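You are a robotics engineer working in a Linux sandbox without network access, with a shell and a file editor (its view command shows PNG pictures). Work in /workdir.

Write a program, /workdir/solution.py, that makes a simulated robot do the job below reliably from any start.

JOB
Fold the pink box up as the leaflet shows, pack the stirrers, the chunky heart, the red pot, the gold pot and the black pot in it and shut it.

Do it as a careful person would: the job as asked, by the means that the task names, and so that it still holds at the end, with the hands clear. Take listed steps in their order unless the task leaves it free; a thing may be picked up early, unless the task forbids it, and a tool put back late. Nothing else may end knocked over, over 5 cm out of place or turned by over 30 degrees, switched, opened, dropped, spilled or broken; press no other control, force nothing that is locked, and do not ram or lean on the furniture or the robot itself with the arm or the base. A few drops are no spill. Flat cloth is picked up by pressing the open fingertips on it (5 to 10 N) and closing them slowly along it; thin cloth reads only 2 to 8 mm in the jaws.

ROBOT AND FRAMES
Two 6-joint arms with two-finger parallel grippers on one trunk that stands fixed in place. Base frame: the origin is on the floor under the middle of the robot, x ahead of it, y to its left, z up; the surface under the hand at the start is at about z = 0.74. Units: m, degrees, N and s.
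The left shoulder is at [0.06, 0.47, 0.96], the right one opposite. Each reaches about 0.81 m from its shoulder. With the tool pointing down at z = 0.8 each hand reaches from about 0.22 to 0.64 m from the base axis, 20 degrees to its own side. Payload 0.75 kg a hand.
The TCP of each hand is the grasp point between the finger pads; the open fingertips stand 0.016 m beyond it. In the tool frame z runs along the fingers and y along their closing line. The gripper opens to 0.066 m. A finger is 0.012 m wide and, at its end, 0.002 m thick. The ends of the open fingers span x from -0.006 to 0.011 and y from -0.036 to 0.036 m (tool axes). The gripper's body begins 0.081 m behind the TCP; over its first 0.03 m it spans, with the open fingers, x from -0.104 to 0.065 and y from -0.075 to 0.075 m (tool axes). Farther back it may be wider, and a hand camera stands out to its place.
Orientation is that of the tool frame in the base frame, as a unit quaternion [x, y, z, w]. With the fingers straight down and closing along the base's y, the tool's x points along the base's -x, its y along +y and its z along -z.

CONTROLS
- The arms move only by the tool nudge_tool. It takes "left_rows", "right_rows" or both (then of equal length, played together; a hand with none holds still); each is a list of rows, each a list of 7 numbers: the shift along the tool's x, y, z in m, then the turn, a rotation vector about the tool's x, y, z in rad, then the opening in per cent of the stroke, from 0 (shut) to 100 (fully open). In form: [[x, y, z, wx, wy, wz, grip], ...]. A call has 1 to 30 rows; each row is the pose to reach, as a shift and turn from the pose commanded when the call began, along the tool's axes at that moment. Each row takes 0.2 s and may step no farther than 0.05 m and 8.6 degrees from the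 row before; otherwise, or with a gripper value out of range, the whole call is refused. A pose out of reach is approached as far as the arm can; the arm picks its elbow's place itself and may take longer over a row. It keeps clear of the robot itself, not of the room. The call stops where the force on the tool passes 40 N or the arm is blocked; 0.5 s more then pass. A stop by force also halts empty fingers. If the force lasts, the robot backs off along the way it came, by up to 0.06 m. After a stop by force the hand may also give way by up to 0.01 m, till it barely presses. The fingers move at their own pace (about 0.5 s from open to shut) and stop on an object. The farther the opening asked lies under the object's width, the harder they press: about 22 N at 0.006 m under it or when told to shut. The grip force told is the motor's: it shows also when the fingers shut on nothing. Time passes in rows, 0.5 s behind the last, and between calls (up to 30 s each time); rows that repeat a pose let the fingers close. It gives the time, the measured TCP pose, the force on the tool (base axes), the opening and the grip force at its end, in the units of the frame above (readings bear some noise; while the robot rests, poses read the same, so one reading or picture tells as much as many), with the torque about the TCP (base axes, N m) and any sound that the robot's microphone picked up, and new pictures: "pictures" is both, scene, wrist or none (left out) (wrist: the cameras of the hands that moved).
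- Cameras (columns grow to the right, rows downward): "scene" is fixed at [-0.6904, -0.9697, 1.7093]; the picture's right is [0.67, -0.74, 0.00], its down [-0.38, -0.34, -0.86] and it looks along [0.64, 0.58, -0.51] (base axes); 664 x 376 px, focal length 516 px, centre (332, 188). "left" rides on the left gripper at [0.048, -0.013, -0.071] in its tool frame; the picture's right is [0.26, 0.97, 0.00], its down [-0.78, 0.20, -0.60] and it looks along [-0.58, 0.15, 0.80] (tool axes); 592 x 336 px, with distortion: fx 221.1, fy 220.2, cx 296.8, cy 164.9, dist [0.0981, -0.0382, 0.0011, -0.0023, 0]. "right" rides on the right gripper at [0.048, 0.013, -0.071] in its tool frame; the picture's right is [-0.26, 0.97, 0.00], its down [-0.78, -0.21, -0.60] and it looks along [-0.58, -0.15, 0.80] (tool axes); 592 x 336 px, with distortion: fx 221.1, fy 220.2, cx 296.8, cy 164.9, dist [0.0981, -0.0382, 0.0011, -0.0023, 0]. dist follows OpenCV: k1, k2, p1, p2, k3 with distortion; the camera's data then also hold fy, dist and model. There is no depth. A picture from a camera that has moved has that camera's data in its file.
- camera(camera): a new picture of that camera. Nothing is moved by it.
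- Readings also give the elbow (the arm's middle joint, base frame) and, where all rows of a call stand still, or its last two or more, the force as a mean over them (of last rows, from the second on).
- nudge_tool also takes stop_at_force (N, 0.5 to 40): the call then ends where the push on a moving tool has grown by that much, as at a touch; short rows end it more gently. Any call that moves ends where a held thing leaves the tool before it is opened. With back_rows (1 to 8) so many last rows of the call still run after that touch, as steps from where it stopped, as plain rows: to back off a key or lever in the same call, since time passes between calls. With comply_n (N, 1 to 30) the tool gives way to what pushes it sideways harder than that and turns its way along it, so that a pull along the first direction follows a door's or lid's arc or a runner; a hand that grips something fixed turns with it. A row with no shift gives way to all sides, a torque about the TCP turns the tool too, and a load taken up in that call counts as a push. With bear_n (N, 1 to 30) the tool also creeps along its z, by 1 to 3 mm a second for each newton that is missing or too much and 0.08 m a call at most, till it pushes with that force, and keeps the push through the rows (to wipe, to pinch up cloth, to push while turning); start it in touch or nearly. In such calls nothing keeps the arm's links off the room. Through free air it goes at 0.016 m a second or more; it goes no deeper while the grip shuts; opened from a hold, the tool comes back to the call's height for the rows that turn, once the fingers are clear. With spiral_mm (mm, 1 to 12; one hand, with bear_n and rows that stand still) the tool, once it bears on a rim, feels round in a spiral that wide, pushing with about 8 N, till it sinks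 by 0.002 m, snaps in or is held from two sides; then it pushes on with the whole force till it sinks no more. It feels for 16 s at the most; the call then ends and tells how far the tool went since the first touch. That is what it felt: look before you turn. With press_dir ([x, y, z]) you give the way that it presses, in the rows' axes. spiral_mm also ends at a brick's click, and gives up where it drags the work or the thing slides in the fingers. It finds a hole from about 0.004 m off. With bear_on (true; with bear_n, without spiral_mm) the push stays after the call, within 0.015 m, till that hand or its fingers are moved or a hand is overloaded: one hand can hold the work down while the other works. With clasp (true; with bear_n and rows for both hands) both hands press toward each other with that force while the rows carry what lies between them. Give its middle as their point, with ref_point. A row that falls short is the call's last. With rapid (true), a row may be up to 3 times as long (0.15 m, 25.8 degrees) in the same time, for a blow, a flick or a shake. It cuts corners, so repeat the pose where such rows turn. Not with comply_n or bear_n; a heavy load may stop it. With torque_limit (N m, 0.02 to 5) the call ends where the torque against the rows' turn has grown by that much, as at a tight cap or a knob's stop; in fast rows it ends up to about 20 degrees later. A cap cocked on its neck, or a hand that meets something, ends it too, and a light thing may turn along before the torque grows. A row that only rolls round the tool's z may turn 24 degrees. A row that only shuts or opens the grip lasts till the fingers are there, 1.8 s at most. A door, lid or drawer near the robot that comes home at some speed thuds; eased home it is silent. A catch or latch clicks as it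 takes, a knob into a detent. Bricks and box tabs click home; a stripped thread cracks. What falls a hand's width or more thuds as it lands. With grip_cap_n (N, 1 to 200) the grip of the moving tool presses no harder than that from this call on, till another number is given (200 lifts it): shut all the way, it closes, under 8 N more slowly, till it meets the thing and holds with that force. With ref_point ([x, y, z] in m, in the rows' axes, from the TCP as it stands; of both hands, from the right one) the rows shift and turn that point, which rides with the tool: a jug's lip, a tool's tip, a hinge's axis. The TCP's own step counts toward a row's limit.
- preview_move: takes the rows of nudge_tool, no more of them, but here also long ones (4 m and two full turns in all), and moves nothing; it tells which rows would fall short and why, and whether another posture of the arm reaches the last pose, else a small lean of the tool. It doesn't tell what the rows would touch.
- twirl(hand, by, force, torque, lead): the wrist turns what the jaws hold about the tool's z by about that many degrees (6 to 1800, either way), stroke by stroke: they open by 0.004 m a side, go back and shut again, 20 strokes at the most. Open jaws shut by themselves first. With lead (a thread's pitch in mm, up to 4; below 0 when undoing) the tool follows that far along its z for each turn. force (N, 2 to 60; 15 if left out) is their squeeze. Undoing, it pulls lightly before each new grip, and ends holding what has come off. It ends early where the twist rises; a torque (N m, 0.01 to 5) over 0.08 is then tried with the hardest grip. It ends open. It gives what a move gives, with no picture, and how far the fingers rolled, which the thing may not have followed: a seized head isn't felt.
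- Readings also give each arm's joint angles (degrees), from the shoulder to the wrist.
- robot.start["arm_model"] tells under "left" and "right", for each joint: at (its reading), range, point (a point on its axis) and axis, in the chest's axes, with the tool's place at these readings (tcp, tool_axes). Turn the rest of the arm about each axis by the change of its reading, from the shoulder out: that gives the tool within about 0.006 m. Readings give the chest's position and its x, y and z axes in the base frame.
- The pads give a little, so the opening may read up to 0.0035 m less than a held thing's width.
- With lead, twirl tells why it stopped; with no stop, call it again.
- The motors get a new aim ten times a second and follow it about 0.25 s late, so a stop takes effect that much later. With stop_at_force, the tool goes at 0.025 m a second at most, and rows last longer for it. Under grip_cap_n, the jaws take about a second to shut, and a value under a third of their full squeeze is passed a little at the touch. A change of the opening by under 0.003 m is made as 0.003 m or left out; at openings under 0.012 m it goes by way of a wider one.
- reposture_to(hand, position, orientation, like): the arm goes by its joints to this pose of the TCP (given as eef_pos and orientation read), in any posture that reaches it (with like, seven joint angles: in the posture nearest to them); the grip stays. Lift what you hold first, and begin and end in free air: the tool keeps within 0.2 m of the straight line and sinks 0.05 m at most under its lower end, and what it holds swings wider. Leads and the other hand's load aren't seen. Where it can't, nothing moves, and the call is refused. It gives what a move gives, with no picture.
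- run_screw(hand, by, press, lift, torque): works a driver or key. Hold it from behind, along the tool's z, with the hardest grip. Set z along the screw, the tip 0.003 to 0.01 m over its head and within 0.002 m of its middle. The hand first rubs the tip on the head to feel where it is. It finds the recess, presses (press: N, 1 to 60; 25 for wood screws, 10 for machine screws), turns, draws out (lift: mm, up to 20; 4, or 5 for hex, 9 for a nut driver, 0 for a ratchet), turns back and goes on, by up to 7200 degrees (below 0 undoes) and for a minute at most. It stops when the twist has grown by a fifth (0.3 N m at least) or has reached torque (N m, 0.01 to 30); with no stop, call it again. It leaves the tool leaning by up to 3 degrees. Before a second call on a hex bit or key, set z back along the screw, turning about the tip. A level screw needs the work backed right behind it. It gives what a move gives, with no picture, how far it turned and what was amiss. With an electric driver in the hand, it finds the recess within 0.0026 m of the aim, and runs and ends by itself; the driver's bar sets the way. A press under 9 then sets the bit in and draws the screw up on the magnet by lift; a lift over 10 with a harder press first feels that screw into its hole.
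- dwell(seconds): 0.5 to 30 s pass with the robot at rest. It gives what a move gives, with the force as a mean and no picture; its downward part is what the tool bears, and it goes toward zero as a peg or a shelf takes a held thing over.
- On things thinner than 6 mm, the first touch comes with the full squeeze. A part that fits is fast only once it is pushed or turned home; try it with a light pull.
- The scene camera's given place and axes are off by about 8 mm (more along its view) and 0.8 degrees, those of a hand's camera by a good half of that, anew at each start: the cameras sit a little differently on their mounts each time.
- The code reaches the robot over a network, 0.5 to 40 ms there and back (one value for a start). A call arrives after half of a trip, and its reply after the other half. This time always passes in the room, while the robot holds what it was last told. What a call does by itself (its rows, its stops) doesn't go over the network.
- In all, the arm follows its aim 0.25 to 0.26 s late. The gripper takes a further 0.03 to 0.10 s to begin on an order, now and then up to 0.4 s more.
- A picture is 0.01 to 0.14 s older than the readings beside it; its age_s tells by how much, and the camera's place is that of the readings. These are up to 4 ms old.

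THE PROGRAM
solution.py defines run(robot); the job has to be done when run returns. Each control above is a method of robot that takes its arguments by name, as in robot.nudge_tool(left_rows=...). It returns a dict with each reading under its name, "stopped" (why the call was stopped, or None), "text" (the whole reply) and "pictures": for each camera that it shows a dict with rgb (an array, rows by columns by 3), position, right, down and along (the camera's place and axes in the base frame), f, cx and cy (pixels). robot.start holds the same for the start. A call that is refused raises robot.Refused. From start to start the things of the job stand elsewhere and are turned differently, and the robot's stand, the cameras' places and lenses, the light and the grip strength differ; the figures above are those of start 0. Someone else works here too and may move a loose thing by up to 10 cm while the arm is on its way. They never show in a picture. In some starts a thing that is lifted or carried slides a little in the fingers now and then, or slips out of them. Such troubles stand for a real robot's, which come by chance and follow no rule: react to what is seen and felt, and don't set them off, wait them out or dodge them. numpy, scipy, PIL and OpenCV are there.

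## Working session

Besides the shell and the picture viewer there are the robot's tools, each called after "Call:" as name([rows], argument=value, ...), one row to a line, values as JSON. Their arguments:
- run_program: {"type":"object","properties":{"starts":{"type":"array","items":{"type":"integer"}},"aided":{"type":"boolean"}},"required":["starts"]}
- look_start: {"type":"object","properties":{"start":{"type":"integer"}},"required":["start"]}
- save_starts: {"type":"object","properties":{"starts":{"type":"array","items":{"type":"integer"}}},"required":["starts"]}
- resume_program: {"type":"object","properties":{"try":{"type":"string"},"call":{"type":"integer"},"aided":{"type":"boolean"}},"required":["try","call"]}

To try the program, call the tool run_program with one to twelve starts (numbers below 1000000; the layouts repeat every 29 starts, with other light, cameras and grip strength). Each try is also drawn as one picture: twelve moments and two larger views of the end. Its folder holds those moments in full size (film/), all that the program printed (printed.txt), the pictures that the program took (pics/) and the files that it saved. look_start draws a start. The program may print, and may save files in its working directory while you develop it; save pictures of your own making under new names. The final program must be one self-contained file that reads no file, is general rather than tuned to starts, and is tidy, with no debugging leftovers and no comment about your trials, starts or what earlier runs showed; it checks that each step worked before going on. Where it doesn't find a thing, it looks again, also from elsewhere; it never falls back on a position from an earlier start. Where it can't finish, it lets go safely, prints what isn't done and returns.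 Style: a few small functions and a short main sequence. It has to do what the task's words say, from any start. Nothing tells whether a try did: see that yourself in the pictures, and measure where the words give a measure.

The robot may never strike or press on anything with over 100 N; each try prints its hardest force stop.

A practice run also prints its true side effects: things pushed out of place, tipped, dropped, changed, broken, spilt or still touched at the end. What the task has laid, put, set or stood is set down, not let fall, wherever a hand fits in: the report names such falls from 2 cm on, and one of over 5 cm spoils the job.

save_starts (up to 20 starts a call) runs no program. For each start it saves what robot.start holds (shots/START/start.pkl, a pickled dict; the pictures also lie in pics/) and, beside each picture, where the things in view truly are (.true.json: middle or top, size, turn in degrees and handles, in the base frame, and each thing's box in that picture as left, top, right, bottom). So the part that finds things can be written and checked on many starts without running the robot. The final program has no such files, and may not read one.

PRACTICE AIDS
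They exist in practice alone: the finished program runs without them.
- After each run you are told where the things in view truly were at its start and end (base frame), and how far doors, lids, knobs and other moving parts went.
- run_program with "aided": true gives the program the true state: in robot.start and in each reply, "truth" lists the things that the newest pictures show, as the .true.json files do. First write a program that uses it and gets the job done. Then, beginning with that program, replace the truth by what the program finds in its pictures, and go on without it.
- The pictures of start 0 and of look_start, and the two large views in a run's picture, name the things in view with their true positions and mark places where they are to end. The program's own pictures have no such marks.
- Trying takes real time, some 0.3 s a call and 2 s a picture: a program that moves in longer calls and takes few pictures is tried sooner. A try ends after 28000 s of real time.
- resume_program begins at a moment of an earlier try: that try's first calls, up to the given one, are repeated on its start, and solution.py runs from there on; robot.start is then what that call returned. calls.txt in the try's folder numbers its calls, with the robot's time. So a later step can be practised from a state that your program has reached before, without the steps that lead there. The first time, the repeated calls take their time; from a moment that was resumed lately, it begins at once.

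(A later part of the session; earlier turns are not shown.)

View /workdir/tmp/scenes0.png

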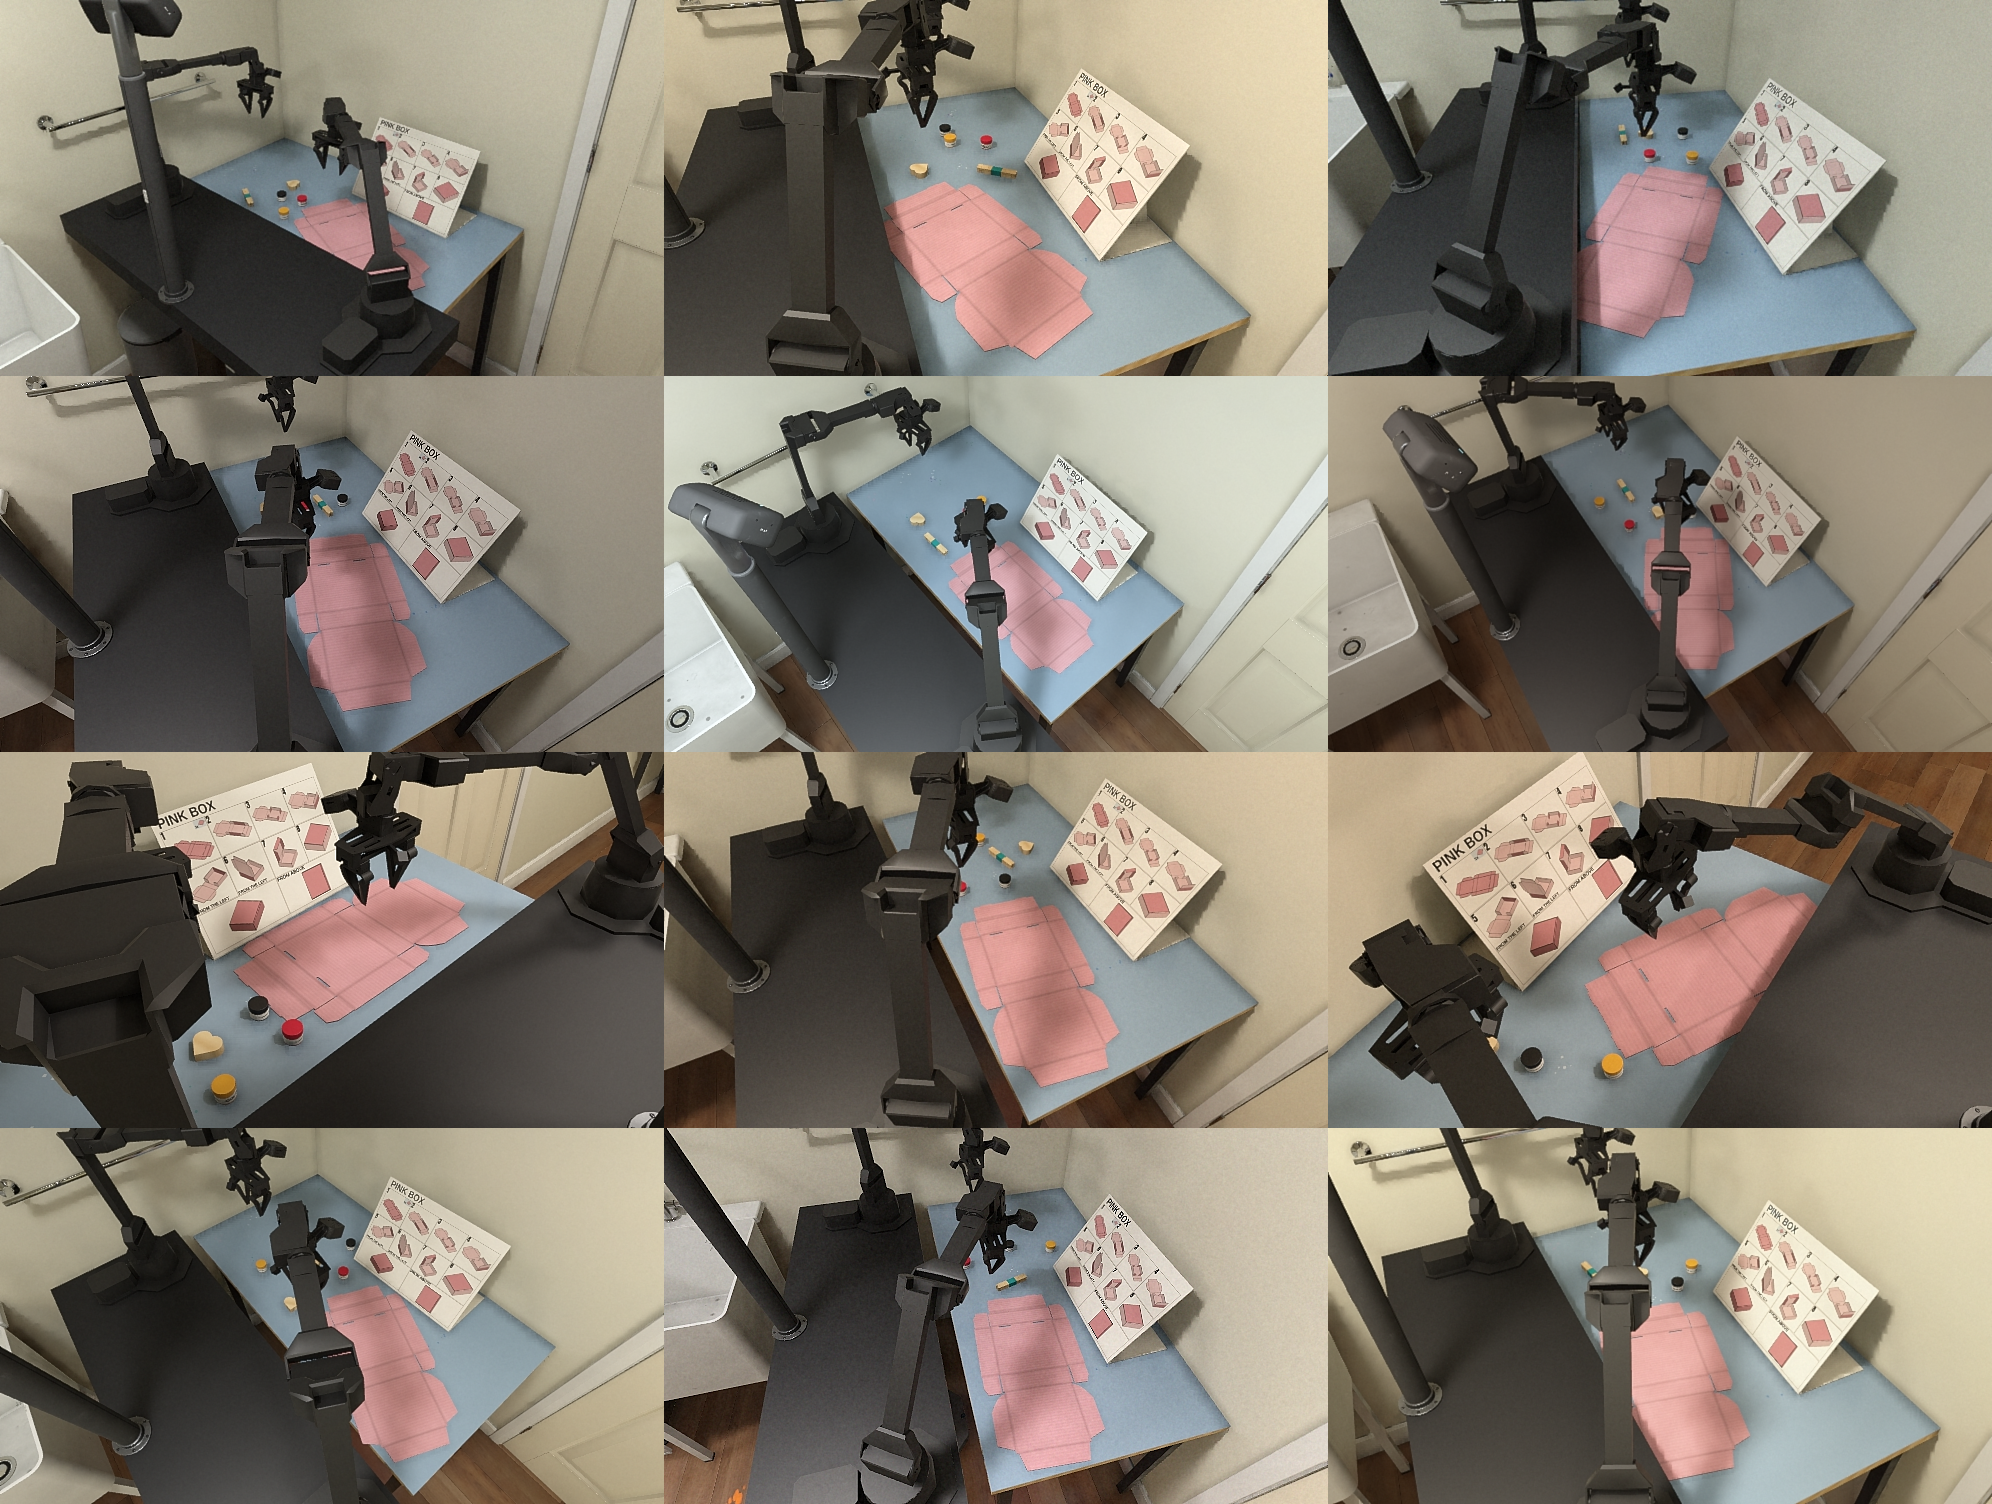

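```bash
cd /workdir; python3 - <<'E'
import json,pickle,numpy as np, collections
D=collections.defaultdict(list)
other={}
for s in range(40):
    allt={}
    for c in ['scene','left','right']:
        for t in json.load(open(f'/workdir/shots/{s}/pics/000_{c}.true.json'))['things']:
            allt[t['name']]=t
    b=allt['pink box']
    a=np.array(allt['pink box right side']['pivot'])-np.array(allt['pink box left side']['pivot']) if 'pink box right side' in allt and 'pink box left side' in allt else None
    if a is None: continue
    yaw=np.arctan2(a[1],a[0])
    R=np.array([[np.cos(yaw),-np.sin(yaw),0],[np.sin(yaw),np.cos(yaw),0],[0,0,1]])
    c=np.array(b['centre']);c[2]=0.74
    for k,t in allt.items():
        if 'pivot' in t:
            D[k].append(np.r_[R.T@(t['centre']-c),R.T@(t['pivot']-c),R.T@t['axis'],t['shut_open'],R.T@(t['handles'][0]-c) if 'handles' in t else [0,0,0]])
        elif k.startswith('box') or k=='pink box inside':
            print(s,t) if k.startswith('box') else None
        else: other[k]=t
np.set_printoptions(precision=4,suppress=True,linewidth=200)
for k,v in D.items(): print(f'{k:30}',len(v),np.mean(v,0))
print(other.keys())
E
cat > solution.py <<'E'
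import numpy as np
from scipy.spatial.transform import Rotation as Rot
def run(robot):
    print(robot.start.keys())
    for t in robot.start.get('truth',[]): print(t)
    r=robot.camera(camera='right')
    print(r['text'])
    r=robot.preview_move(right_rows=[[0,0,0.1,0,0,0,100],[0,0,0.1,0,1.0,0,100],[0,0,0.1,0,-1.0,0,100],[-0.5,0,0.1,0,0,0,100]])
    print(r)
    r=robot.nudge_tool(right_rows=[[0,0,0,0,-0.1*i,0,100] for i in range(1,4)],pictures='both')
    print(r['text'])
    print({k:v for k,v in r.items() if k not in('pictures','text')})
    r=robot.nudge_tool(right_rows=[[0,0,0.02*i,0,-0.1*i,0,100] for i in range(1,4)],pictures='both')
    print(r['text'])
E
```

```text
pink box right side            37 [ 0.1221  0.0001  0.001   0.0965  0.      0.001  -0.0011 -1.0004  0.     90.      0.      0.      0.      0.    ]
pink box front wall            37 [-0.0003 -0.1122  0.001  -0.     -0.0865  0.001  -1.0004  0.0011  0.     90.      0.      0.      0.      0.    ]
pink box back wall             37 [ 0.      0.1124  0.001  -0.      0.0866  0.001   1.0004 -0.0011  0.     90.      0.      0.      0.      0.    ]
pink box right front ear       35 [ 0.1218 -0.1125  0.001   0.1227 -0.0832  0.001  -1.0005  0.0011  0.     90.      0.      0.1176 -0.1353  0.001 ]
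pink box wall top              37 [-0.0002 -0.1412  0.001  -0.0003 -0.1375  0.001  -1.0004  0.0011  0.     90.      0.      0.      0.      0.    ]
pink box inner wall            36 [-0.0001 -0.1694  0.001  -0.0001 -0.1444  0.001  -1.0004  0.0009  0.     90.      0.     -0.0001 -0.1866  0.001 ]
pink box left side             37 [-0.1222  0.0001  0.001  -0.0966  0.      0.001   0.0011  1.0004  0.     90.      0.      0.      0.      0.    ]
pink box left front ear        29 [-0.1222 -0.1124  0.001  -0.1229 -0.083   0.001  -1.0006  0.001   0.     90.      0.     -0.112  -0.135   0.001 ]
pink box left back ear         4 [-0.1218  0.1122  0.001  -0.1228  0.0833  0.001   0.9999 -0.0035  0.     90.      0.     -0.1119  0.1342  0.001 ]
pink box right back ear        35 [ 0.122   0.1117  0.001   0.1228  0.0833  0.001   1.0004 -0.0008  0.     90.      0.      0.1178  0.1336  0.001 ]
pink box right lid wing        8 [ 0.1121  0.2223  0.001   0.0924  0.2192  0.001  -0.0015 -0.9999  0.     90.      0.      0.1274  0.2345  0.001 ]
pink box lid                   2 [ 0.0005  0.2195  0.001   0.0006  0.1377  0.001   1.0016 -0.0033  0.     90.      0.      0.      0.      0.    ]
dict_keys(['pink box', 'stirrers', 'chunky heart', 'red pot', 'gold pot', 'black pot'])
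```

Call:
run_program(starts=[0], aided=true)

```text
start 0: the program ran to its end; ended at 2 s after 4 calls; force stops 0; side effects: none; picture: runs/003_start0/film.png
truly, at the start (base frame, m): pink box middle [0.397, -0.073, 0.741], turned 157.0 degrees; stirrers middle [0.317, 0.345, 0.748], turned 62.0 degrees; pink box inside top [0.396, -0.075, 0.743], turned 157.0 degrees; chunky heart middle [0.49, 0.287, 0.749], turned -163.0 degrees; red pot middle [0.423, 0.167, 0.755], turned -16.0 degrees; gold pot middle [0.32, 0.155, 0.755], turned 100.0 degrees; black pot middle [0.397, 0.247, 0.755], turned -106.0 degrees; pink box right side middle [0.285, -0.024, 0.741], turned to 0.0 degrees (shut 90.0, open 0.0); pink box front wall middle [0.442, 0.03, 0.741], turned to -0.0 degrees (shut 90.0, open 0.0); pink box back wall middle [0.352, -0.176, 0.741], turned to -0.0 degrees (shut 90.0, open 0.0); pink box right front ear middle [0.33, 0.079, 0.741], turned to -0.0 degrees (shut 90.0, open 0.0); pink box wall top middle [0.453, 0.057, 0.741], turned to -0.0 degrees (shut 90.0, open 0.0); pink box inner wall middle [0.464, 0.083, 0.741], turned to -0.0 degrees (shut 90.0, open 0.0); pink box left side middle [0.509, -0.121, 0.741], turned to 0.0 degrees (shut 90.0, open 0.0); pink box left front ear middle [0.554, -0.018, 0.741], turned to -0.0 degrees (shut 90.0, open 0.0); pink box left back ear middle [0.465, -0.224, 0.741], turned to 0.0 degrees (shut 90.0, open 0.0)
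truly, at the end (base frame, m): pink box middle [0.397, -0.073, 0.741], turned 157.0 degrees; stirrers middle [0.317, 0.345, 0.748], turned 62.0 degrees; pink box inside top [0.396, -0.075, 0.743], turned 157.0 degrees; chunky heart middle [0.49, 0.287, 0.749], turned -163.0 degrees; red pot middle [0.423, 0.167, 0.755], turned -16.0 degrees; gold pot middle [0.32, 0.155, 0.755], turned 100.0 degrees; black pot middle [0.397, 0.247, 0.755], turned -106.0 degrees; pink box right side middle [0.285, -0.024, 0.741], turned to 0.0 degrees (shut 90.0, open 0.0); pink box front wall middle [0.442, 0.03, 0.741], turned to -0.0 degrees (shut 90.0, open 0.0); pink box back wall middle [0.352, -0.176, 0.741], turned to -0.0 degrees (shut 90.0, open 0.0); pink box wall top middle [0.453, 0.057, 0.741], turned to -0.0 degrees (shut 90.0, open 0.0); pink box right front ear middle [0.33, 0.079, 0.741], turned to -0.0 degrees (shut 90.0, open 0.0); pink box left side middle [0.509, -0.121, 0.741], turned to 0.0 degrees (shut 90.0, open 0.0); pink box inner wall middle [0.464, 0.083, 0.741], turned to -0.0 degrees (shut 90.0, open 0.0); pink box left front ear middle [0.554, -0.018, 0.741], turned to -0.0 degrees (shut 90.0, open 0.0); pink box left back ear middle [0.465, -0.224, 0.741], turned to 0.0 degrees (shut 90.0, open 0.0)
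truly, parts that move: pink box right side turns from 90 (shut) to 0 (open) degrees: 0 at the start, 0 to 0 on the way, 0 at the end; pink box front wall turns from 90 (shut) to 0 (open) degrees: -0 at the start, -0 to -0 on the way, -0 at the end; pink box back wall turns from 90 (shut) to 0 (open) degrees: -0 at the start, -0 to -0 on the way, -0 at the end; pink box right front ear turns from 90 (shut) to 0 (open) degrees: -0 at the start, -0 to -0 on the way, -0 at the end; pink box wall top turns from 90 (shut) to 0 (open) degrees: -0 at the start, -0 to -0 on the way, -0 at the end; pink box inner wall turns from 90 (shut) to 0 (open) degrees: -0 at the start, -0 to -0 on the way, -0 at the end; pink box left side turns from 90 (shut) to 0 (open) degrees: 0 at the start, 0 to 0 on the way, 0 at the end; pink box left front ear turns from 90 (shut) to 0 (open) degrees: -0 at the start, -0 to -0 on the way, -0 at the end
0.4, 0.92, 0.0], 'pivot': [0.308, -0.035, 0.741], 'now': 0.0, 'shut_open': [90.0, 0.0]}, {'name': 'pink box front wall', 'centre': [0.442, 0.03, 0.741], 'moves': 'turns', 'axis': [0.92, -0.4, 0.0], 'pivot': [0.431, 0.007, 0.741], 'now': -0.0, 'shut_open': [90.0, 0.0]}, {'name': 'pink box back wall', 'centre': [0.352, -0.176, 0.741], 'moves': 'turns', 'axis': [-0.92, 0.4, 0.0], 'pivot': [0.363, -0.152, 0.741], 'now': -0.0, 'shut_open': [90.0, 0.0]}, {'name': 'pink box right front ear', 'centre': [0.33, 0.079, 0.741], 'handles': [[0.343, 0.098, 0.741]], 'moves': 'turns', 'axis': [0.92, -0.4, 0.0], 'pivot': [0.317, 0.052, 0.741], 'now': -0.0, 'shut_open': [90.0, 0.0]}, {'name': 'pink box wall top', 'centre': [0.453, 0.057, 0.741], 'moves': 'turns', 'axis': [0.92, -0.4, 0.0], 'pivot': [0.452, 0.053, 0.741], 'now': -0.0, 'shut_open': [90.0, 0.0]}, {'name':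 'pink box inner wall', 'centre': [0.464, 0.083, 0.741], 'handles': [[0.471, 0.098, 0.741]], 'moves': 'turns', 'axis': [0.92, -0.4, 0.0], 'pivot': [0.454, 0.06, 0.741], 'now': -0.0, 'shut_open': [90.0, 0.0]}, {'name': 'pink box left side', 'centre': [0.509, -0.121, 0.741], 'moves': 'turns', 'axis': [-0.4, -0.92, 0.0], 'pivot': [0.486, -0.111, 0.741], 'now': 0.0, 'shut_open': [90.0, 0.0]}, {'name': 'pink box left front ear', 'centre': [0.554, -0.018, 0.741], 'handles': [[0.553, 0.007, 0.741]], 'moves': 'turns', 'axis': [0.92, -0.4, 0.0], 'pivot': [0.543, -0.045, 0.741], 'now': -0.0, 'shut_open': [90.0, 0.0]}, {'name': 'pink box left back ear', 'centre': [0.465, -0.224, 0.741], 'handles': [[0.447, -0.24, 0.741]], 'moves': 'turns', 'axis': [-0.92, 0.4, 0.0], 'pivot': [0.477, -0.198, 0.741], 'now': 0.0, 'shut_open': [90.0, 0.0]}]}
time: 2.4
left_eef_pos: [0.3845, 0.3327, 1.0692]
left_orientation: [0.001, 1.0, 0.004, -0.009]
left_contact_force: [0.5, 0.2, 0.2]
left_wrist_torque: [0.02, 0.07, -0.02]
left_finger_gap: 0.066
left_gripper_force: 0.1
left_joint angles: [23.0, -0.6, 0.0, 89.0, -0.1, 92.8, 22.8]
left_elbow: [0.1119, 0.4482, 1.261]
right_eef_pos: [0.3664, -0.0429, 0.9341]
right_orientation: [-0.005, 0.957, -0.008, 0.289]
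right_contact_force: [3.5, 7.1, 1.0]
right_wrist_torque: [-0.02, 0.12, 0.04]
right_finger_gap: 0.066
right_gripper_force: 0.0
right_joint angles: [65.5, 27.0, 0.0, 82.4, -35.5, 61.1, 79.8]
right_elbow: [0.1388, -0.2979, 1.2001]
right joints allow a turn about the tool's z of: [90.0, -250.0]
chest position: [-0.0, -0.0, 0.9599]
chest axes: [[1.0, 0.0, 0.0], [0.0, 1.0, 0.0], [0.0, 0.0, 1.0]]
```

```bash
cd /workdir; ls -R runs/003_start0; cat runs/003_start0/calls.txt; cut -c1-600 runs/003_start0/printed.txt | sed -n 17,80p
```

```text
runs/003_start0:
calls.txt
film
film.png
pics
printed.txt
solution.py

runs/003_start0/film:
00_0s.png
01_0s.png
02_1s.png
03_1s.png
04_1s.png
05_1s.png
06_2s.png
07_2s.png
08_2s.png
09_2s.png
10_2s.png
11_2s.png

runs/003_start0/pics:
000_left.json
000_left.png
000_right.json
000_right.png
000_scene.json
000_scene.png
001_right.json
001_right.png
003_right.json
003_right.png
003_scene.json
003_scene.png
004_right.json
004_right.png
004_scene.json
004_scene.png
1 0.0 s camera
2 0.1 s preview_move
3 1.2 s nudge_tool
4 2.4 s nudge_tool
{'name': 'pink box left back ear', 'centre': [0.465, -0.224, 0.741], 'handles': [[0.447, -0.24, 0.741]], 'moves': 'turns', 'axis': [-0.92, 0.4, 0.0], 'pivot': [0.477, -0.198, 0.741], 'now': 0.0, 'shut_open': [90.0, 0.0]}
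taken
{'stopped': None, 'text': 'right hand would fall short: row 2, 3, 4 (row 2: joint 2, 5 at its end (1 is at the shoulder); short by 0.001 m and 16.0 degrees; no clear posture reaches the last pose from here)', 'right hand would fall short': 'row 2, 3, 4 (row 2: joint 2, 5 at its end (1 is at the shoulder); short by 0.001 m and 16.0 degrees; no clear posture reaches the last pose from here)', 'truth': [{'name': 'pink box', 'centre': [0.397, -0.073, 0.741], 'size': [0.193, 0.173, 0.003], 'yaw': 157.0, 'tilt': 0, 'foot_top_z': [0.74, 0.743]}, {'name': 'stirrers', 'centre': [0.317, 0.345, 0.748], '
time: 1.2
left_eef_pos: [0.3845, 0.3327, 1.0692]
left_orientation: [0.001, 1.0, 0.004, -0.009]
left_contact_force: [0.6, -0.1, 1.5]
left_wrist_torque: [-0.02, 0.07, -0.05]
left_finger_gap: 0.066
left_gripper_force: 0.1
left_joint angles: [22.9, -0.6, 0.0, 89.0, -0.1, 92.8, 22.8]
left_elbow: [0.1119, 0.4482, 1.261]
right_eef_pos: [0.3491, -0.0414, 0.9849]
right_orientation: [-0.008, 0.99, -0.013, 0.137]
right_contact_force: [7.8, 14.9, 1.7]
right_wrist_torque: [-0.04, 0.09, 0.1]
right_finger_gap: 0.066
right_gripper_force: 0.0
right_joint angles: [61.6, 28.0, 0.0, 65.7, -14.7, 80.2, 62.3]
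right_elbow: [0.1521, -0.2999, 1.1969]
right joints allow a turn about the tool's z of: [110.0, -230.0]
chest position: [-0.0, -0.0, 0.9599]
chest axes: [[1.0, 0.0, 0.0], [0.0, 1.0, 0.0], [0.0, 0.0, 1.0]]
{'stopped': None, 'time': 1.2, 'left_eef_pos': [0.3845, 0.3327, 1.0692], 'left_orientation': [0.001, 1.0, 0.004, -0.009], 'left_contact_force': [0.6, -0.1, 1.5], 'left_wrist_torque': [-0.02, 0.07, -0.05], 'left_finger_gap': 0.066, 'left_gripper_force': 0.1, 'left_joint angles': [22.9, -0.6, 0.0, 89.0, -0.1, 92.8, 22.8], 'left_elbow': [0.1119, 0.4482, 1.261], 'right_eef_pos': [0.3491, -0.0414, 0.9849], 'right_orientation': [-0.008, 0.99, -0.013, 0.137], 'right_contact_force': [7.8, 14.9, 1.7], 'right_wrist_torque': [-0.04, 0.09, 0.1], 'right_finger_gap': 0.066, 'right_gripper_force': 0.0, 'righ
time: 2.4
left_eef_pos: [0.3845, 0.3327, 1.0692]
left_orientation: [0.001, 1.0, 0.004, -0.009]
left_contact_force: [0.5, 0.2, 0.2]
left_wrist_torque: [0.02, 0.07, -0.02]
left_finger_gap: 0.066
left_gripper_force: 0.1
left_joint angles: [23.0, -0.6, 0.0, 89.0, -0.1, 92.8, 22.8]
left_elbow: [0.1119, 0.4482, 1.261]
right_eef_pos: [0.3664, -0.0429, 0.9341]
right_orientation: [-0.005, 0.957, -0.008, 0.289]
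right_contact_force: [3.5, 7.1, 1.0]
right_wrist_torque: [-0.02, 0.12, 0.04]
right_finger_gap: 0.066
right_gripper_force: 0.0
right_joint angles: [65.5, 27.0, 0.0, 82.4, -35.5, 61.1, 79.8]
right_elbow: [0.1388, -0.2979, 1.2001]
right joints allow a turn about the tool's z of: [90.0, -250.0]
chest position: [-0.0, -0.0, 0.9599]
chest axes: [[1.0, 0.0, 0.0], [0.0, 1.0, 0.0], [0.0, 0.0, 1.0]]
```

View /workdir/runs/003_start0/film.png

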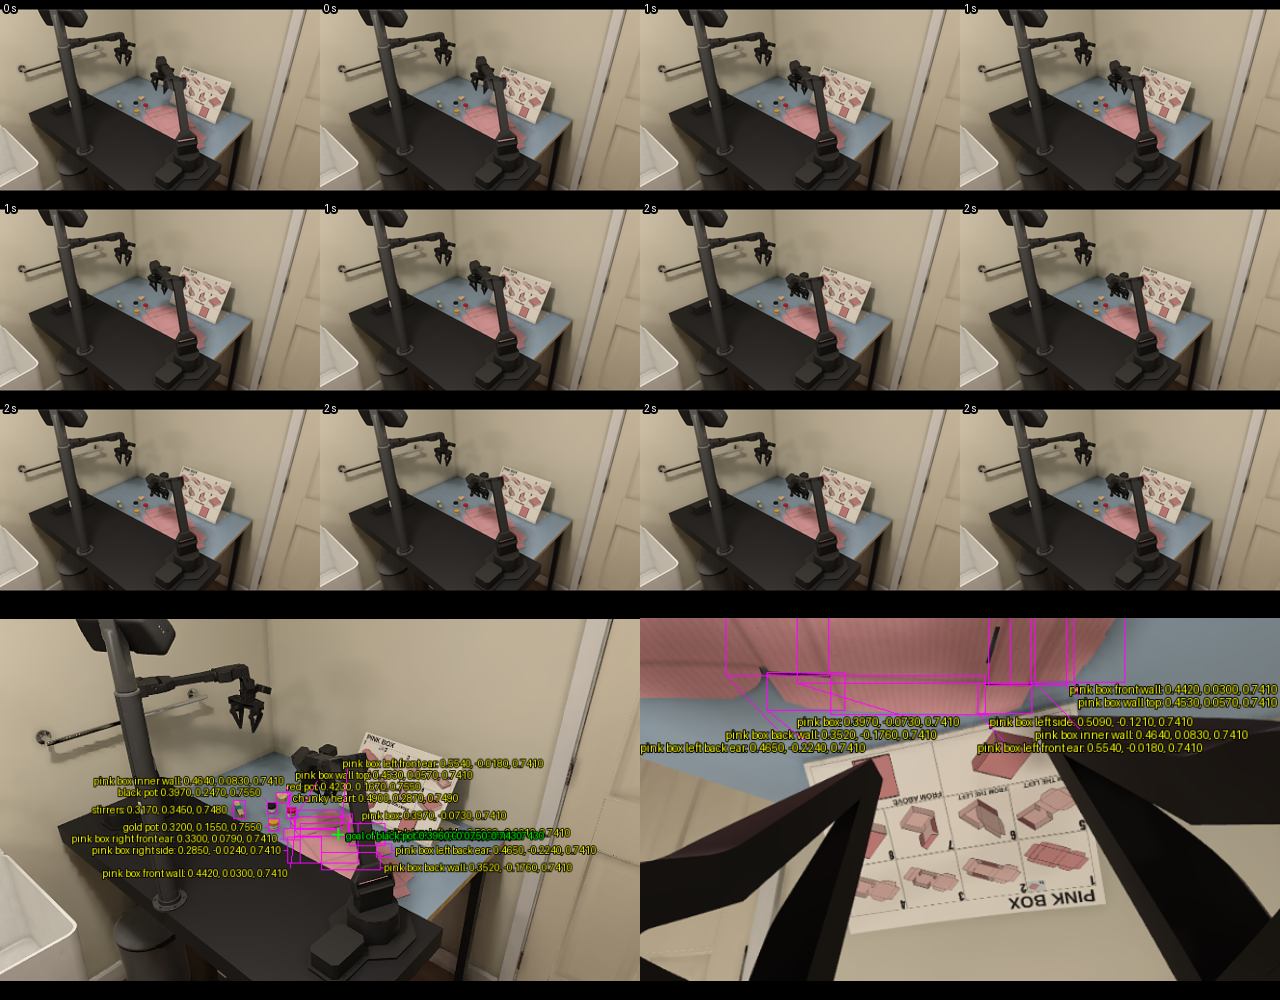

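```bash
cd /workdir; cat > solution.py <<'E'
import numpy as np
from scipy.spatial.transform import Rotation as Rot, Slerp
def run(robot):
    r=robot.start
    cmd={h:[np.array(r[h+'_eef_pos']),Rot.from_quat(r[h+'_orientation'])] for h in('left','right')}
    def go(h,p,R,grip=100,**kw):
        p0,R0=cmd[h]
        p=np.array(p,float)
        rv=(R0.inv()*R).as_rotvec(); d=R0.inv().apply(p-p0)
        n=int(max(np.linalg.norm(d)/0.03,np.linalg.norm(rv)/0.13))+1
        rows=[[*(d*i/n),*(rv*i/n),grip] for i in range(1,n+1)]
        rows+= [rows[-1]]*2
        r=robot.nudge_tool(**{h+'_rows':[[float(x) for x in a] for a in rows]},**kw)
        cmd[h]=[p,R]
        print(h,p,r[h+'_eef_pos'],np.degrees((Rot.from_quat(r[h+'_orientation'])*R.inv()).as_rotvec()).round(1),r[h+'_joint angles'],r[h+'_contact_force'],r['stopped'])
        return r
    D=Rot.from_quat([0,1,0,0])
    def ori(yaw=0,pitch=0): return Rot.from_euler('z',yaw,degrees=True)*Rot.from_euler('y',-pitch,degrees=True)*D
    go('right',[0.42,-0.02,0.95],ori(0,20),pictures='wrist')
    go('right',[0.47,0.02,0.97],ori(0,45),pictures='wrist')
    go('right',[0.47,-0.10,0.97],ori(0,45),pictures='wrist')
    go('right',[0.47,-0.20,0.97],ori(0,45),pictures='wrist')
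    go('right',[0.47,-0.20,0.90],ori(0,45),pictures='wrist')
    go('right',[0.47,-0.10,0.90],ori(0,45),pictures='wrist')
    go('right',[0.47,0.0,0.90],ori(0,45),pictures='wrist')
    go('right',[0.38,-0.15,1.0],ori(0,-10),pictures='wrist')
    go('right',[0.35,-0.25,1.0],ori(0,-20),pictures='wrist')
E
python3 - <<'E'
import json,glob
for f in glob.glob('/workdir/shots/*/pics/*.true.json'):
    for t in json.load(open(f))['things']:
        if t['name'].startswith('box') or 'lid' in t['name'] and 'wing' not in t['name']: print(f,t)
E
```

```text
/workdir/shots/33/pics/000_scene.true.json {'name': 'pink box lid', 'centre': [0.428, -0.294, 0.741], 'moves': 'turns', 'axis': [-1.0, 0.0, 0.0], 'pivot': [0.428, -0.212, 0.741], 'now': 0.0, 'shut_open': [90.0, 0.0], 'box': [339, 230, 416, 296]}
/workdir/shots/33/pics/000_right.true.json {'name': 'pink box lid', 'centre': [0.428, -0.294, 0.741], 'moves': 'turns', 'axis': [-1.0, 0.0, 0.0], 'pivot': [0.428, -0.212, 0.741], 'now': 0.0, 'shut_open': [90.0, 0.0], 'box': [136, 102, 255, 193]}
/workdir/shots/33/pics/000_left.true.json {'name': 'pink box lid', 'centre': [0.428, -0.294, 0.741], 'moves': 'turns', 'axis': [-1.0, 0.0, 0.0], 'pivot': [0.428, -0.212, 0.741], 'now': 0.0, 'shut_open': [90.0, 0.0]}
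/workdir/shots/29/pics/000_scene.true.json {'name': 'pink box lid', 'centre': [0.31, -0.274, 0.741], 'moves': 'turns', 'axis': [-0.92, 0.4, 0.0], 'pivot': [0.342, -0.199, 0.741], 'now': 0.0, 'shut_open': [90.0, 0.0], 'box': [280, 252, 387, 323]}
/workdir/shots/29/pics/000_right.true.json {'name': 'pink box lid', 'centre': [0.31, -0.274, 0.741], 'moves': 'turns', 'axis': [-0.92, 0.4, 0.0], 'pivot': [0.342, -0.199, 0.741], 'now': 0.0, 'shut_open': [90.0, 0.0], 'box': [128, 23, 239, 144]}
/workdir/shots/29/pics/000_left.true.json {'name': 'pink box lid', 'centre': [0.31, -0.274, 0.741], 'moves': 'turns', 'axis': [-0.92, 0.4, 0.0], 'pivot': [0.342, -0.199, 0.741], 'now': 0.0, 'shut_open': [90.0, 0.0]}
/workdir/shots/15/pics/000_scene.true.json {'name': 'box leaflet', 'centre': [0.615, -0.063, 0.873], 'size': [0.42, 0.193, 0.265], 'yaw': -90.0, 'tilt': 0, 'foot_top_z': [0.74, 1.005], 'box': [384, 38, 541, 224]}
/workdir/shots/15/pics/000_scene.true.json {'name': 'pink box lid', 'centre': [0.19, -0.33, 0.741], 'moves': 'turns', 'axis': [-0.88, 0.47, 0.0], 'pivot': [0.228, -0.258, 0.741], 'now': -0.0, 'shut_open': [90.0, 0.0], 'box': [322, 248, 377, 324]}
/workdir/shots/15/pics/000_right.true.json {'name': 'box leaflet', 'centre': [0.615, -0.063, 0.873], 'size': [0.42, 0.193, 0.265], 'yaw': -90.0, 'tilt': 0, 'foot_top_z': [0.74, 1.005], 'box': [210, 133, 497, 344]}
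/workdir/shots/15/pics/000_right.true.json {'name': 'pink box lid', 'centre': [0.19, -0.33, 0.741], 'moves': 'turns', 'axis': [-0.88, 0.47, 0.0], 'pivot': [0.228, -0.258, 0.741], 'now': -0.0, 'shut_open': [90.0, 0.0], 'box': [-19, -14, 110, 82]}
/workdir/shots/15/pics/000_left.true.json {'name': 'box leaflet', 'centre': [0.615, -0.063, 0.873], 'size': [0.42, 0.193, 0.265], 'yaw': -90.0, 'tilt': 0, 'foot_top_z': [0.74, 1.005], 'box': [-20, -14, 138, 135]}
/workdir/shots/15/pics/000_left.true.json {'name': 'pink box lid', 'centre': [0.19, -0.33, 0.741], 'moves': 'turns', 'axis': [-0.88, 0.47, 0.0], 'pivot': [0.228, -0.258, 0.741], 'now': -0.0, 'shut_open': [90.0, 0.0]}
/workdir/shots/38/pics/000_scene.true.json {'name': 'pink box lid', 'centre': [0.363, -0.344, 0.741], 'moves': 'turns', 'axis': [-0.93, 0.38, 0.0], 'pivot': [0.394, -0.268, 0.741], 'now': 0.0, 'shut_open': [90.0, 0.0], 'box': [334, 247, 432, 312]}
/workdir/shots/38/pics/000_right.true.json {'name': 'pink box lid', 'centre': [0.363, -0.344, 0.741], 'moves': 'turns', 'axis': [-0.93, 0.38, 0.0], 'pivot': [0.394, -0.268, 0.741], 'now': 0.0, 'shut_open': [90.0, 0.0], 'box': [100, 53, 211, 156]}
/workdir/shots/38/pics/000_left.true.json {'name': 'pink box lid', 'centre': [0.363, -0.344, 0.741], 'moves': 'turns', 'axis': [-0.93, 0.38, 0.0], 'pivot': [0.394, -0.268, 0.741], 'now': 0.0, 'shut_open': [90.0, 0.0]}
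/workdir/shots/34/pics/000_scene.true.json {'name': 'pink box lid', 'centre': [0.282, -0.262, 0.741], 'moves': 'turns', 'axis': [-0.85, 0.52, 0.0], 'pivot': [0.324, -0.192, 0.741], 'now': 0.0, 'shut_open': [90.0, 0.0], 'box': [256, 236, 363, 320]}
/workdir/shots/34/pics/000_right.true.json {'name': 'pink box lid', 'centre': [0.282, -0.262, 0.741], 'moves': 'turns', 'axis': [-0.85, 0.52, 0.0], 'pivot': [0.324, -0.192, 0.741], 'now': 0.0, 'shut_open': [90.0, 0.0], 'box': [118, 1, 237, 140]}
/workdir/shots/34/pics/000_left.true.json {'name': 'pink box lid', 'centre': [0.282, -0.262, 0.741], 'moves': 'turns', 'axis': [-0.85, 0.52, 0.0], 'pivot': [0.324, -0.192, 0.741], 'now': 0.0, 'shut_open': [90.0, 0.0]}
```

Call:
run_program(starts=[0], aided=true)

```text
start 0: the program ran to its end; ended at 16 s after 9 calls; force stops 0; side effects: none; picture: runs/004_start0/film.png
truly, at the start (base frame, m): pink box middle [0.397, -0.073, 0.741], turned 157.0 degrees; stirrers middle [0.317, 0.345, 0.748], turned 62.0 degrees; pink box inside top [0.396, -0.075, 0.743], turned 157.0 degrees; chunky heart middle [0.49, 0.287, 0.749], turned -163.0 degrees; red pot middle [0.423, 0.167, 0.755], turned -16.0 degrees; gold pot middle [0.32, 0.155, 0.755], turned 100.0 degrees; black pot middle [0.397, 0.247, 0.755], turned -106.0 degrees; pink box right side middle [0.285, -0.024, 0.741], turned to 0.0 degrees (shut 90.0, open 0.0); pink box front wall middle [0.442, 0.03, 0.741], turned to -0.0 degrees (shut 90.0, open 0.0); pink box back wall middle [0.352, -0.176, 0.741], turned to -0.0 degrees (shut 90.0, open 0.0); pink box right front ear middle [0.33, 0.079, 0.741], turned to -0.0 degrees (shut 90.0, open 0.0); pink box wall top middle [0.453, 0.057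, 0.741], turned to -0.0 degrees (shut 90.0, open 0.0); pink box inner wall middle [0.464, 0.083, 0.741], turned to -0.0 degrees (shut 90.0, open 0.0); pink box left side middle [0.509, -0.121, 0.741], turned to 0.0 degrees (shut 90.0, open 0.0); pink box left front ear middle [0.554, -0.018, 0.741], turned to -0.0 degrees (shut 90.0, open 0.0); pink box left back ear middle [0.465, -0.224, 0.741], turned to 0.0 degrees (shut 90.0, open 0.0)
truly, at the end (base frame, m): pink box middle [0.397, -0.073, 0.741], turned 157.0 degrees; stirrers middle [0.317, 0.345, 0.748], turned 62.0 degrees; pink box inside top [0.396, -0.075, 0.743], turned 157.0 degrees; chunky heart middle [0.49, 0.287, 0.749], turned -163.0 degrees; red pot middle [0.423, 0.167, 0.755], turned -16.0 degrees; gold pot middle [0.32, 0.155, 0.755], turned 100.0 degrees; black pot middle [0.397, 0.247, 0.755], turned -106.0 degrees; pink box lid middle [0.31, -0.274, 0.741], turned to 0.0 degrees (shut 90.0, open 0.0); pink box back wall middle [0.352, -0.176, 0.741], turned to -0.0 degrees (shut 90.0, open 0.0); pink box left lid wing middle [0.411, -0.322, 0.741], turned to 0.0 degrees (shut 90.0, open 0.0); pink box left back ear middle [0.465, -0.224, 0.741], turned to 0.0 degrees (shut 90.0, open 0.0); pink box lid flap middle [0.269, -0.368, 0.741], turned to 0.0 degrees (shut 90.0, open 0.0); pink box right lid wing middle [0.206, -0.233, 0.741], turned to 0.0 degrees (shut 90.0, open 0.0); pink box right back ear middle [0.241, -0.127, 0.741], turned to 0.0 degrees (shut 90.0, open 0.0); pink box left side middle [0.509, -0.121, 0.741], turned to 0.0 degrees (shut 90.0, open 0.0); pink box right side middle [0.285, -0.024, 0.741], turned to 0.0 degrees (shut 90.0, open 0.0)
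truly, parts that move: pink box right side turns from 90 (shut) to 0 (open) degrees: 0 at the start, 0 to 0 on the way, 0 at the end; pink box front wall turns from 90 (shut) to 0 (open) degrees: -0 at the start, -0 to -0 on the way, -0 at the end; pink box back wall turns from 90 (shut) to 0 (open) degrees: -0 at the start, -0 to -0 on the way, -0 at the end; pink box right front ear turns from 90 (shut) to 0 (open) degrees: -0 at the start, -0 to -0 on the way, -0 at the end; pink box wall top turns from 90 (shut) to 0 (open) degrees: -0 at the start, -0 to -0 on the way, -0 at the end; pink box inner wall turns from 90 (shut) to 0 (open) degrees: -0 at the start, -0 to -0 on the way, -0 at the end; pink box left side turns from 90 (shut) to 0 (open) degrees: 0 at the start, 0 to 0 on the way, 0 at the end; pink box left front ear turns from 90 (shut) to 0 (open) degrees: -0 at the start, -0 to -0 on the way, -0 at the end
right [ 0.42 -0.02  0.95] [0.42, -0.0198, 0.9557] [ 0.5 -0.3 -0.3] [57.0, 38.9, 0.0, 53.6, -17.1, 76.3, 59.7] [-3.6, -6.8, 0.3] None
right [0.47 0.02 0.97] [0.4697, 0.0184, 0.9713] [-0.3  0.4 -0.2] [61.2, 46.6, 0.0, 45.1, -41.3, 69.3, 69.8] [-8.1, -16.0, -1.5] None
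right [ 0.47 -0.1   0.97] [0.4679, -0.099, 0.9631] [-0.4  0.8 -0.2] [54.2, 24.2, 0.0, 85.9, -46.7, 51.4, 78.3] [7.9, 12.0, -0.6] None
right [ 0.47 -0.2   0.97] [0.4682, -0.1991, 0.9651] [ 0.4  0.8 -0.6] [45.3, 10.7, 0.0, 106.1, -49.8, 40.5, 78.6] [7.4, 8.2, -1.2] None
right [ 0.47 -0.2   0.9 ] [0.4714, -0.1976, 0.9063] [ 0.9 -0.2 -0.3] [45.2, 16.9, 0.0, 110.6, -63.3, 33.9, 94.7] [0.7, 1.4, 3.5] None
right [ 0.47 -0.1   0.9 ] [0.4679, -0.102, 0.9027] [ 0.5  0.2 -0.7] [54.0, 28.5, 0.0, 91.6, -54.6, 44.5, 90.2] [-6.9, -10.3, 0.1] None
right [0.47 0.   0.9 ] [0.4687, -0.0005, 0.9017] [ 0.3  0.1 -0.6] [60.3, 44.9, 0.0, 62.0, -46.7, 57.5, 81.6] [-7.3, -13.9, 0.3] None
right [ 0.38 -0.15  1.  ] [0.3791, -0.1488, 0.9929] [-0.4  0.7 -0.1] [42.1, 25.0, 0.0, 68.3, 7.0, 94.9, 42.3] [3.9, 5.5, -3.4] None
right [ 0.35 -0.25  1.  ] [0.35, -0.2483, 0.9963] [ 0.2  0.4 -0.3] [31.5, 13.4, 0.0, 87.1, 10.9, 96.9, 31.4] [6.2, 4.6, -1.2] None
```

```bash
cd /workdir; cat > mont.py <<'E'
import sys,glob
from PIL import Image, ImageDraw
def mont(files,out,cols=3,rot=0,scale=1.0,crop=None):
    ims=[]
    for f in files:
        im=Image.open(f).convert('RGB')
        if crop: im=im.crop(crop)
        if rot: im=im.rotate(rot,expand=True)
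        if scale!=1: im=im.resize((int(im.width*scale),int(im.height*scale)),Image.LANCZOS)
        ImageDraw.Draw(im).text((3,3),f.split('/')[1][:14]+' '+f.split('/')[-1],fill=(255,255,0))
        ims.append(im)
    w=max(i.width for i in ims);h=max(i.height for i in ims)
    cols=min(cols,len(ims))
    M=Image.new('RGB',(w*cols,h*((len(ims)+cols-1)//cols)))
    for i,im in enumerate(ims): M.paste(im,(w*(i%cols),h*(i//cols)))
    M.save(out)
if __name__=='__main__':
    import argparse
    a=argparse.ArgumentParser();a.add_argument('files',nargs='+');a.add_argument('-o',default='tmp/m.png');a.add_argument('-c',type=int,default=3);a.add_argument('-r',type=int,default=0);a.add_argument('-s',type=float,default=1);a.add_argument('--crop',type=int,nargs=4)
    a=a.parse_args();mont(a.files,a.o,a.c,a.r,a.s,a.crop)
E
python3 mont.py runs/004_start0/pics/00[1-9]_right.png -r 180
```

```text
(no output)
```

View /workdir/tmp/m.png

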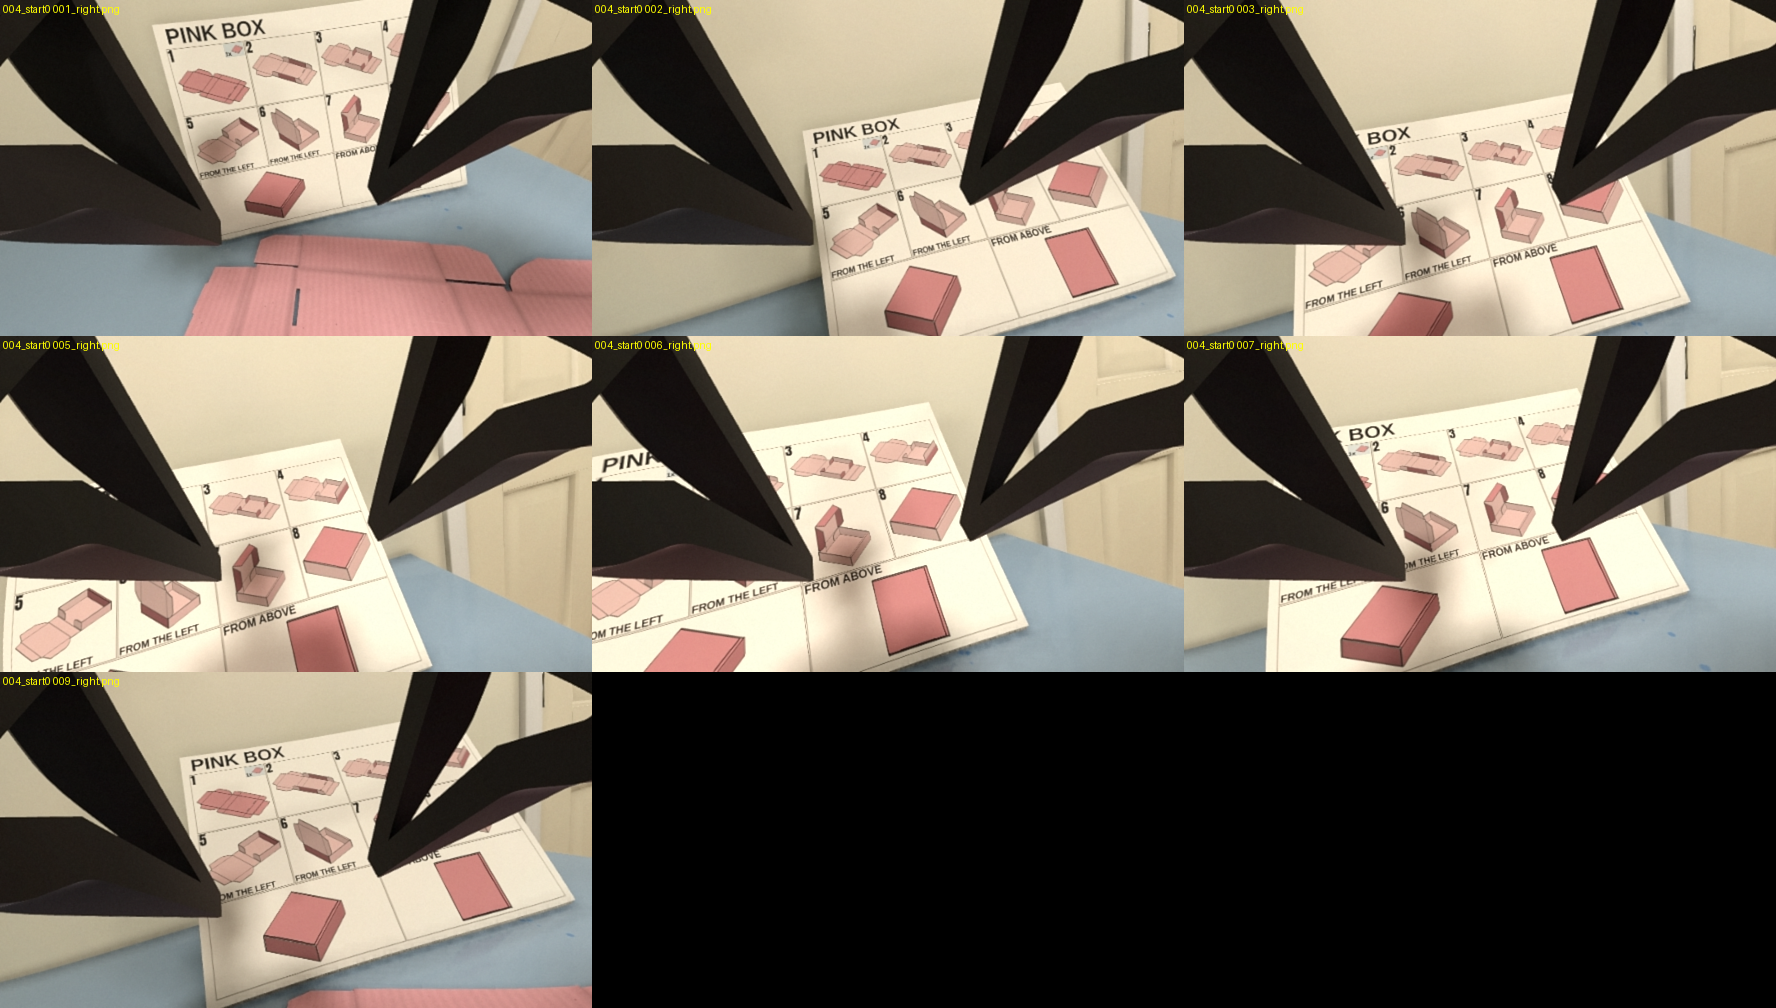

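```bash
cd /workdir; python3 - <<'E'
from PIL import Image
def crop(f,box,s):
    im=Image.open(f'runs/004_start0/pics/{f}_right.png').rotate(180).crop(box)
    return im.resize((im.width*s,im.height*s),Image.BICUBIC)
a=crop('007',(90,70,380,220),5)
b=crop('006',(170,80,390,250),4)
c=crop('005',(0,230,220,336),4)
M=Image.new('RGB',(1760,750+680))
M.paste(a,(0,0));M.paste(b,(0,750));M.paste(c,(880,750))
M.save('tmp/m.png')
E
```

```text
(no output)
```

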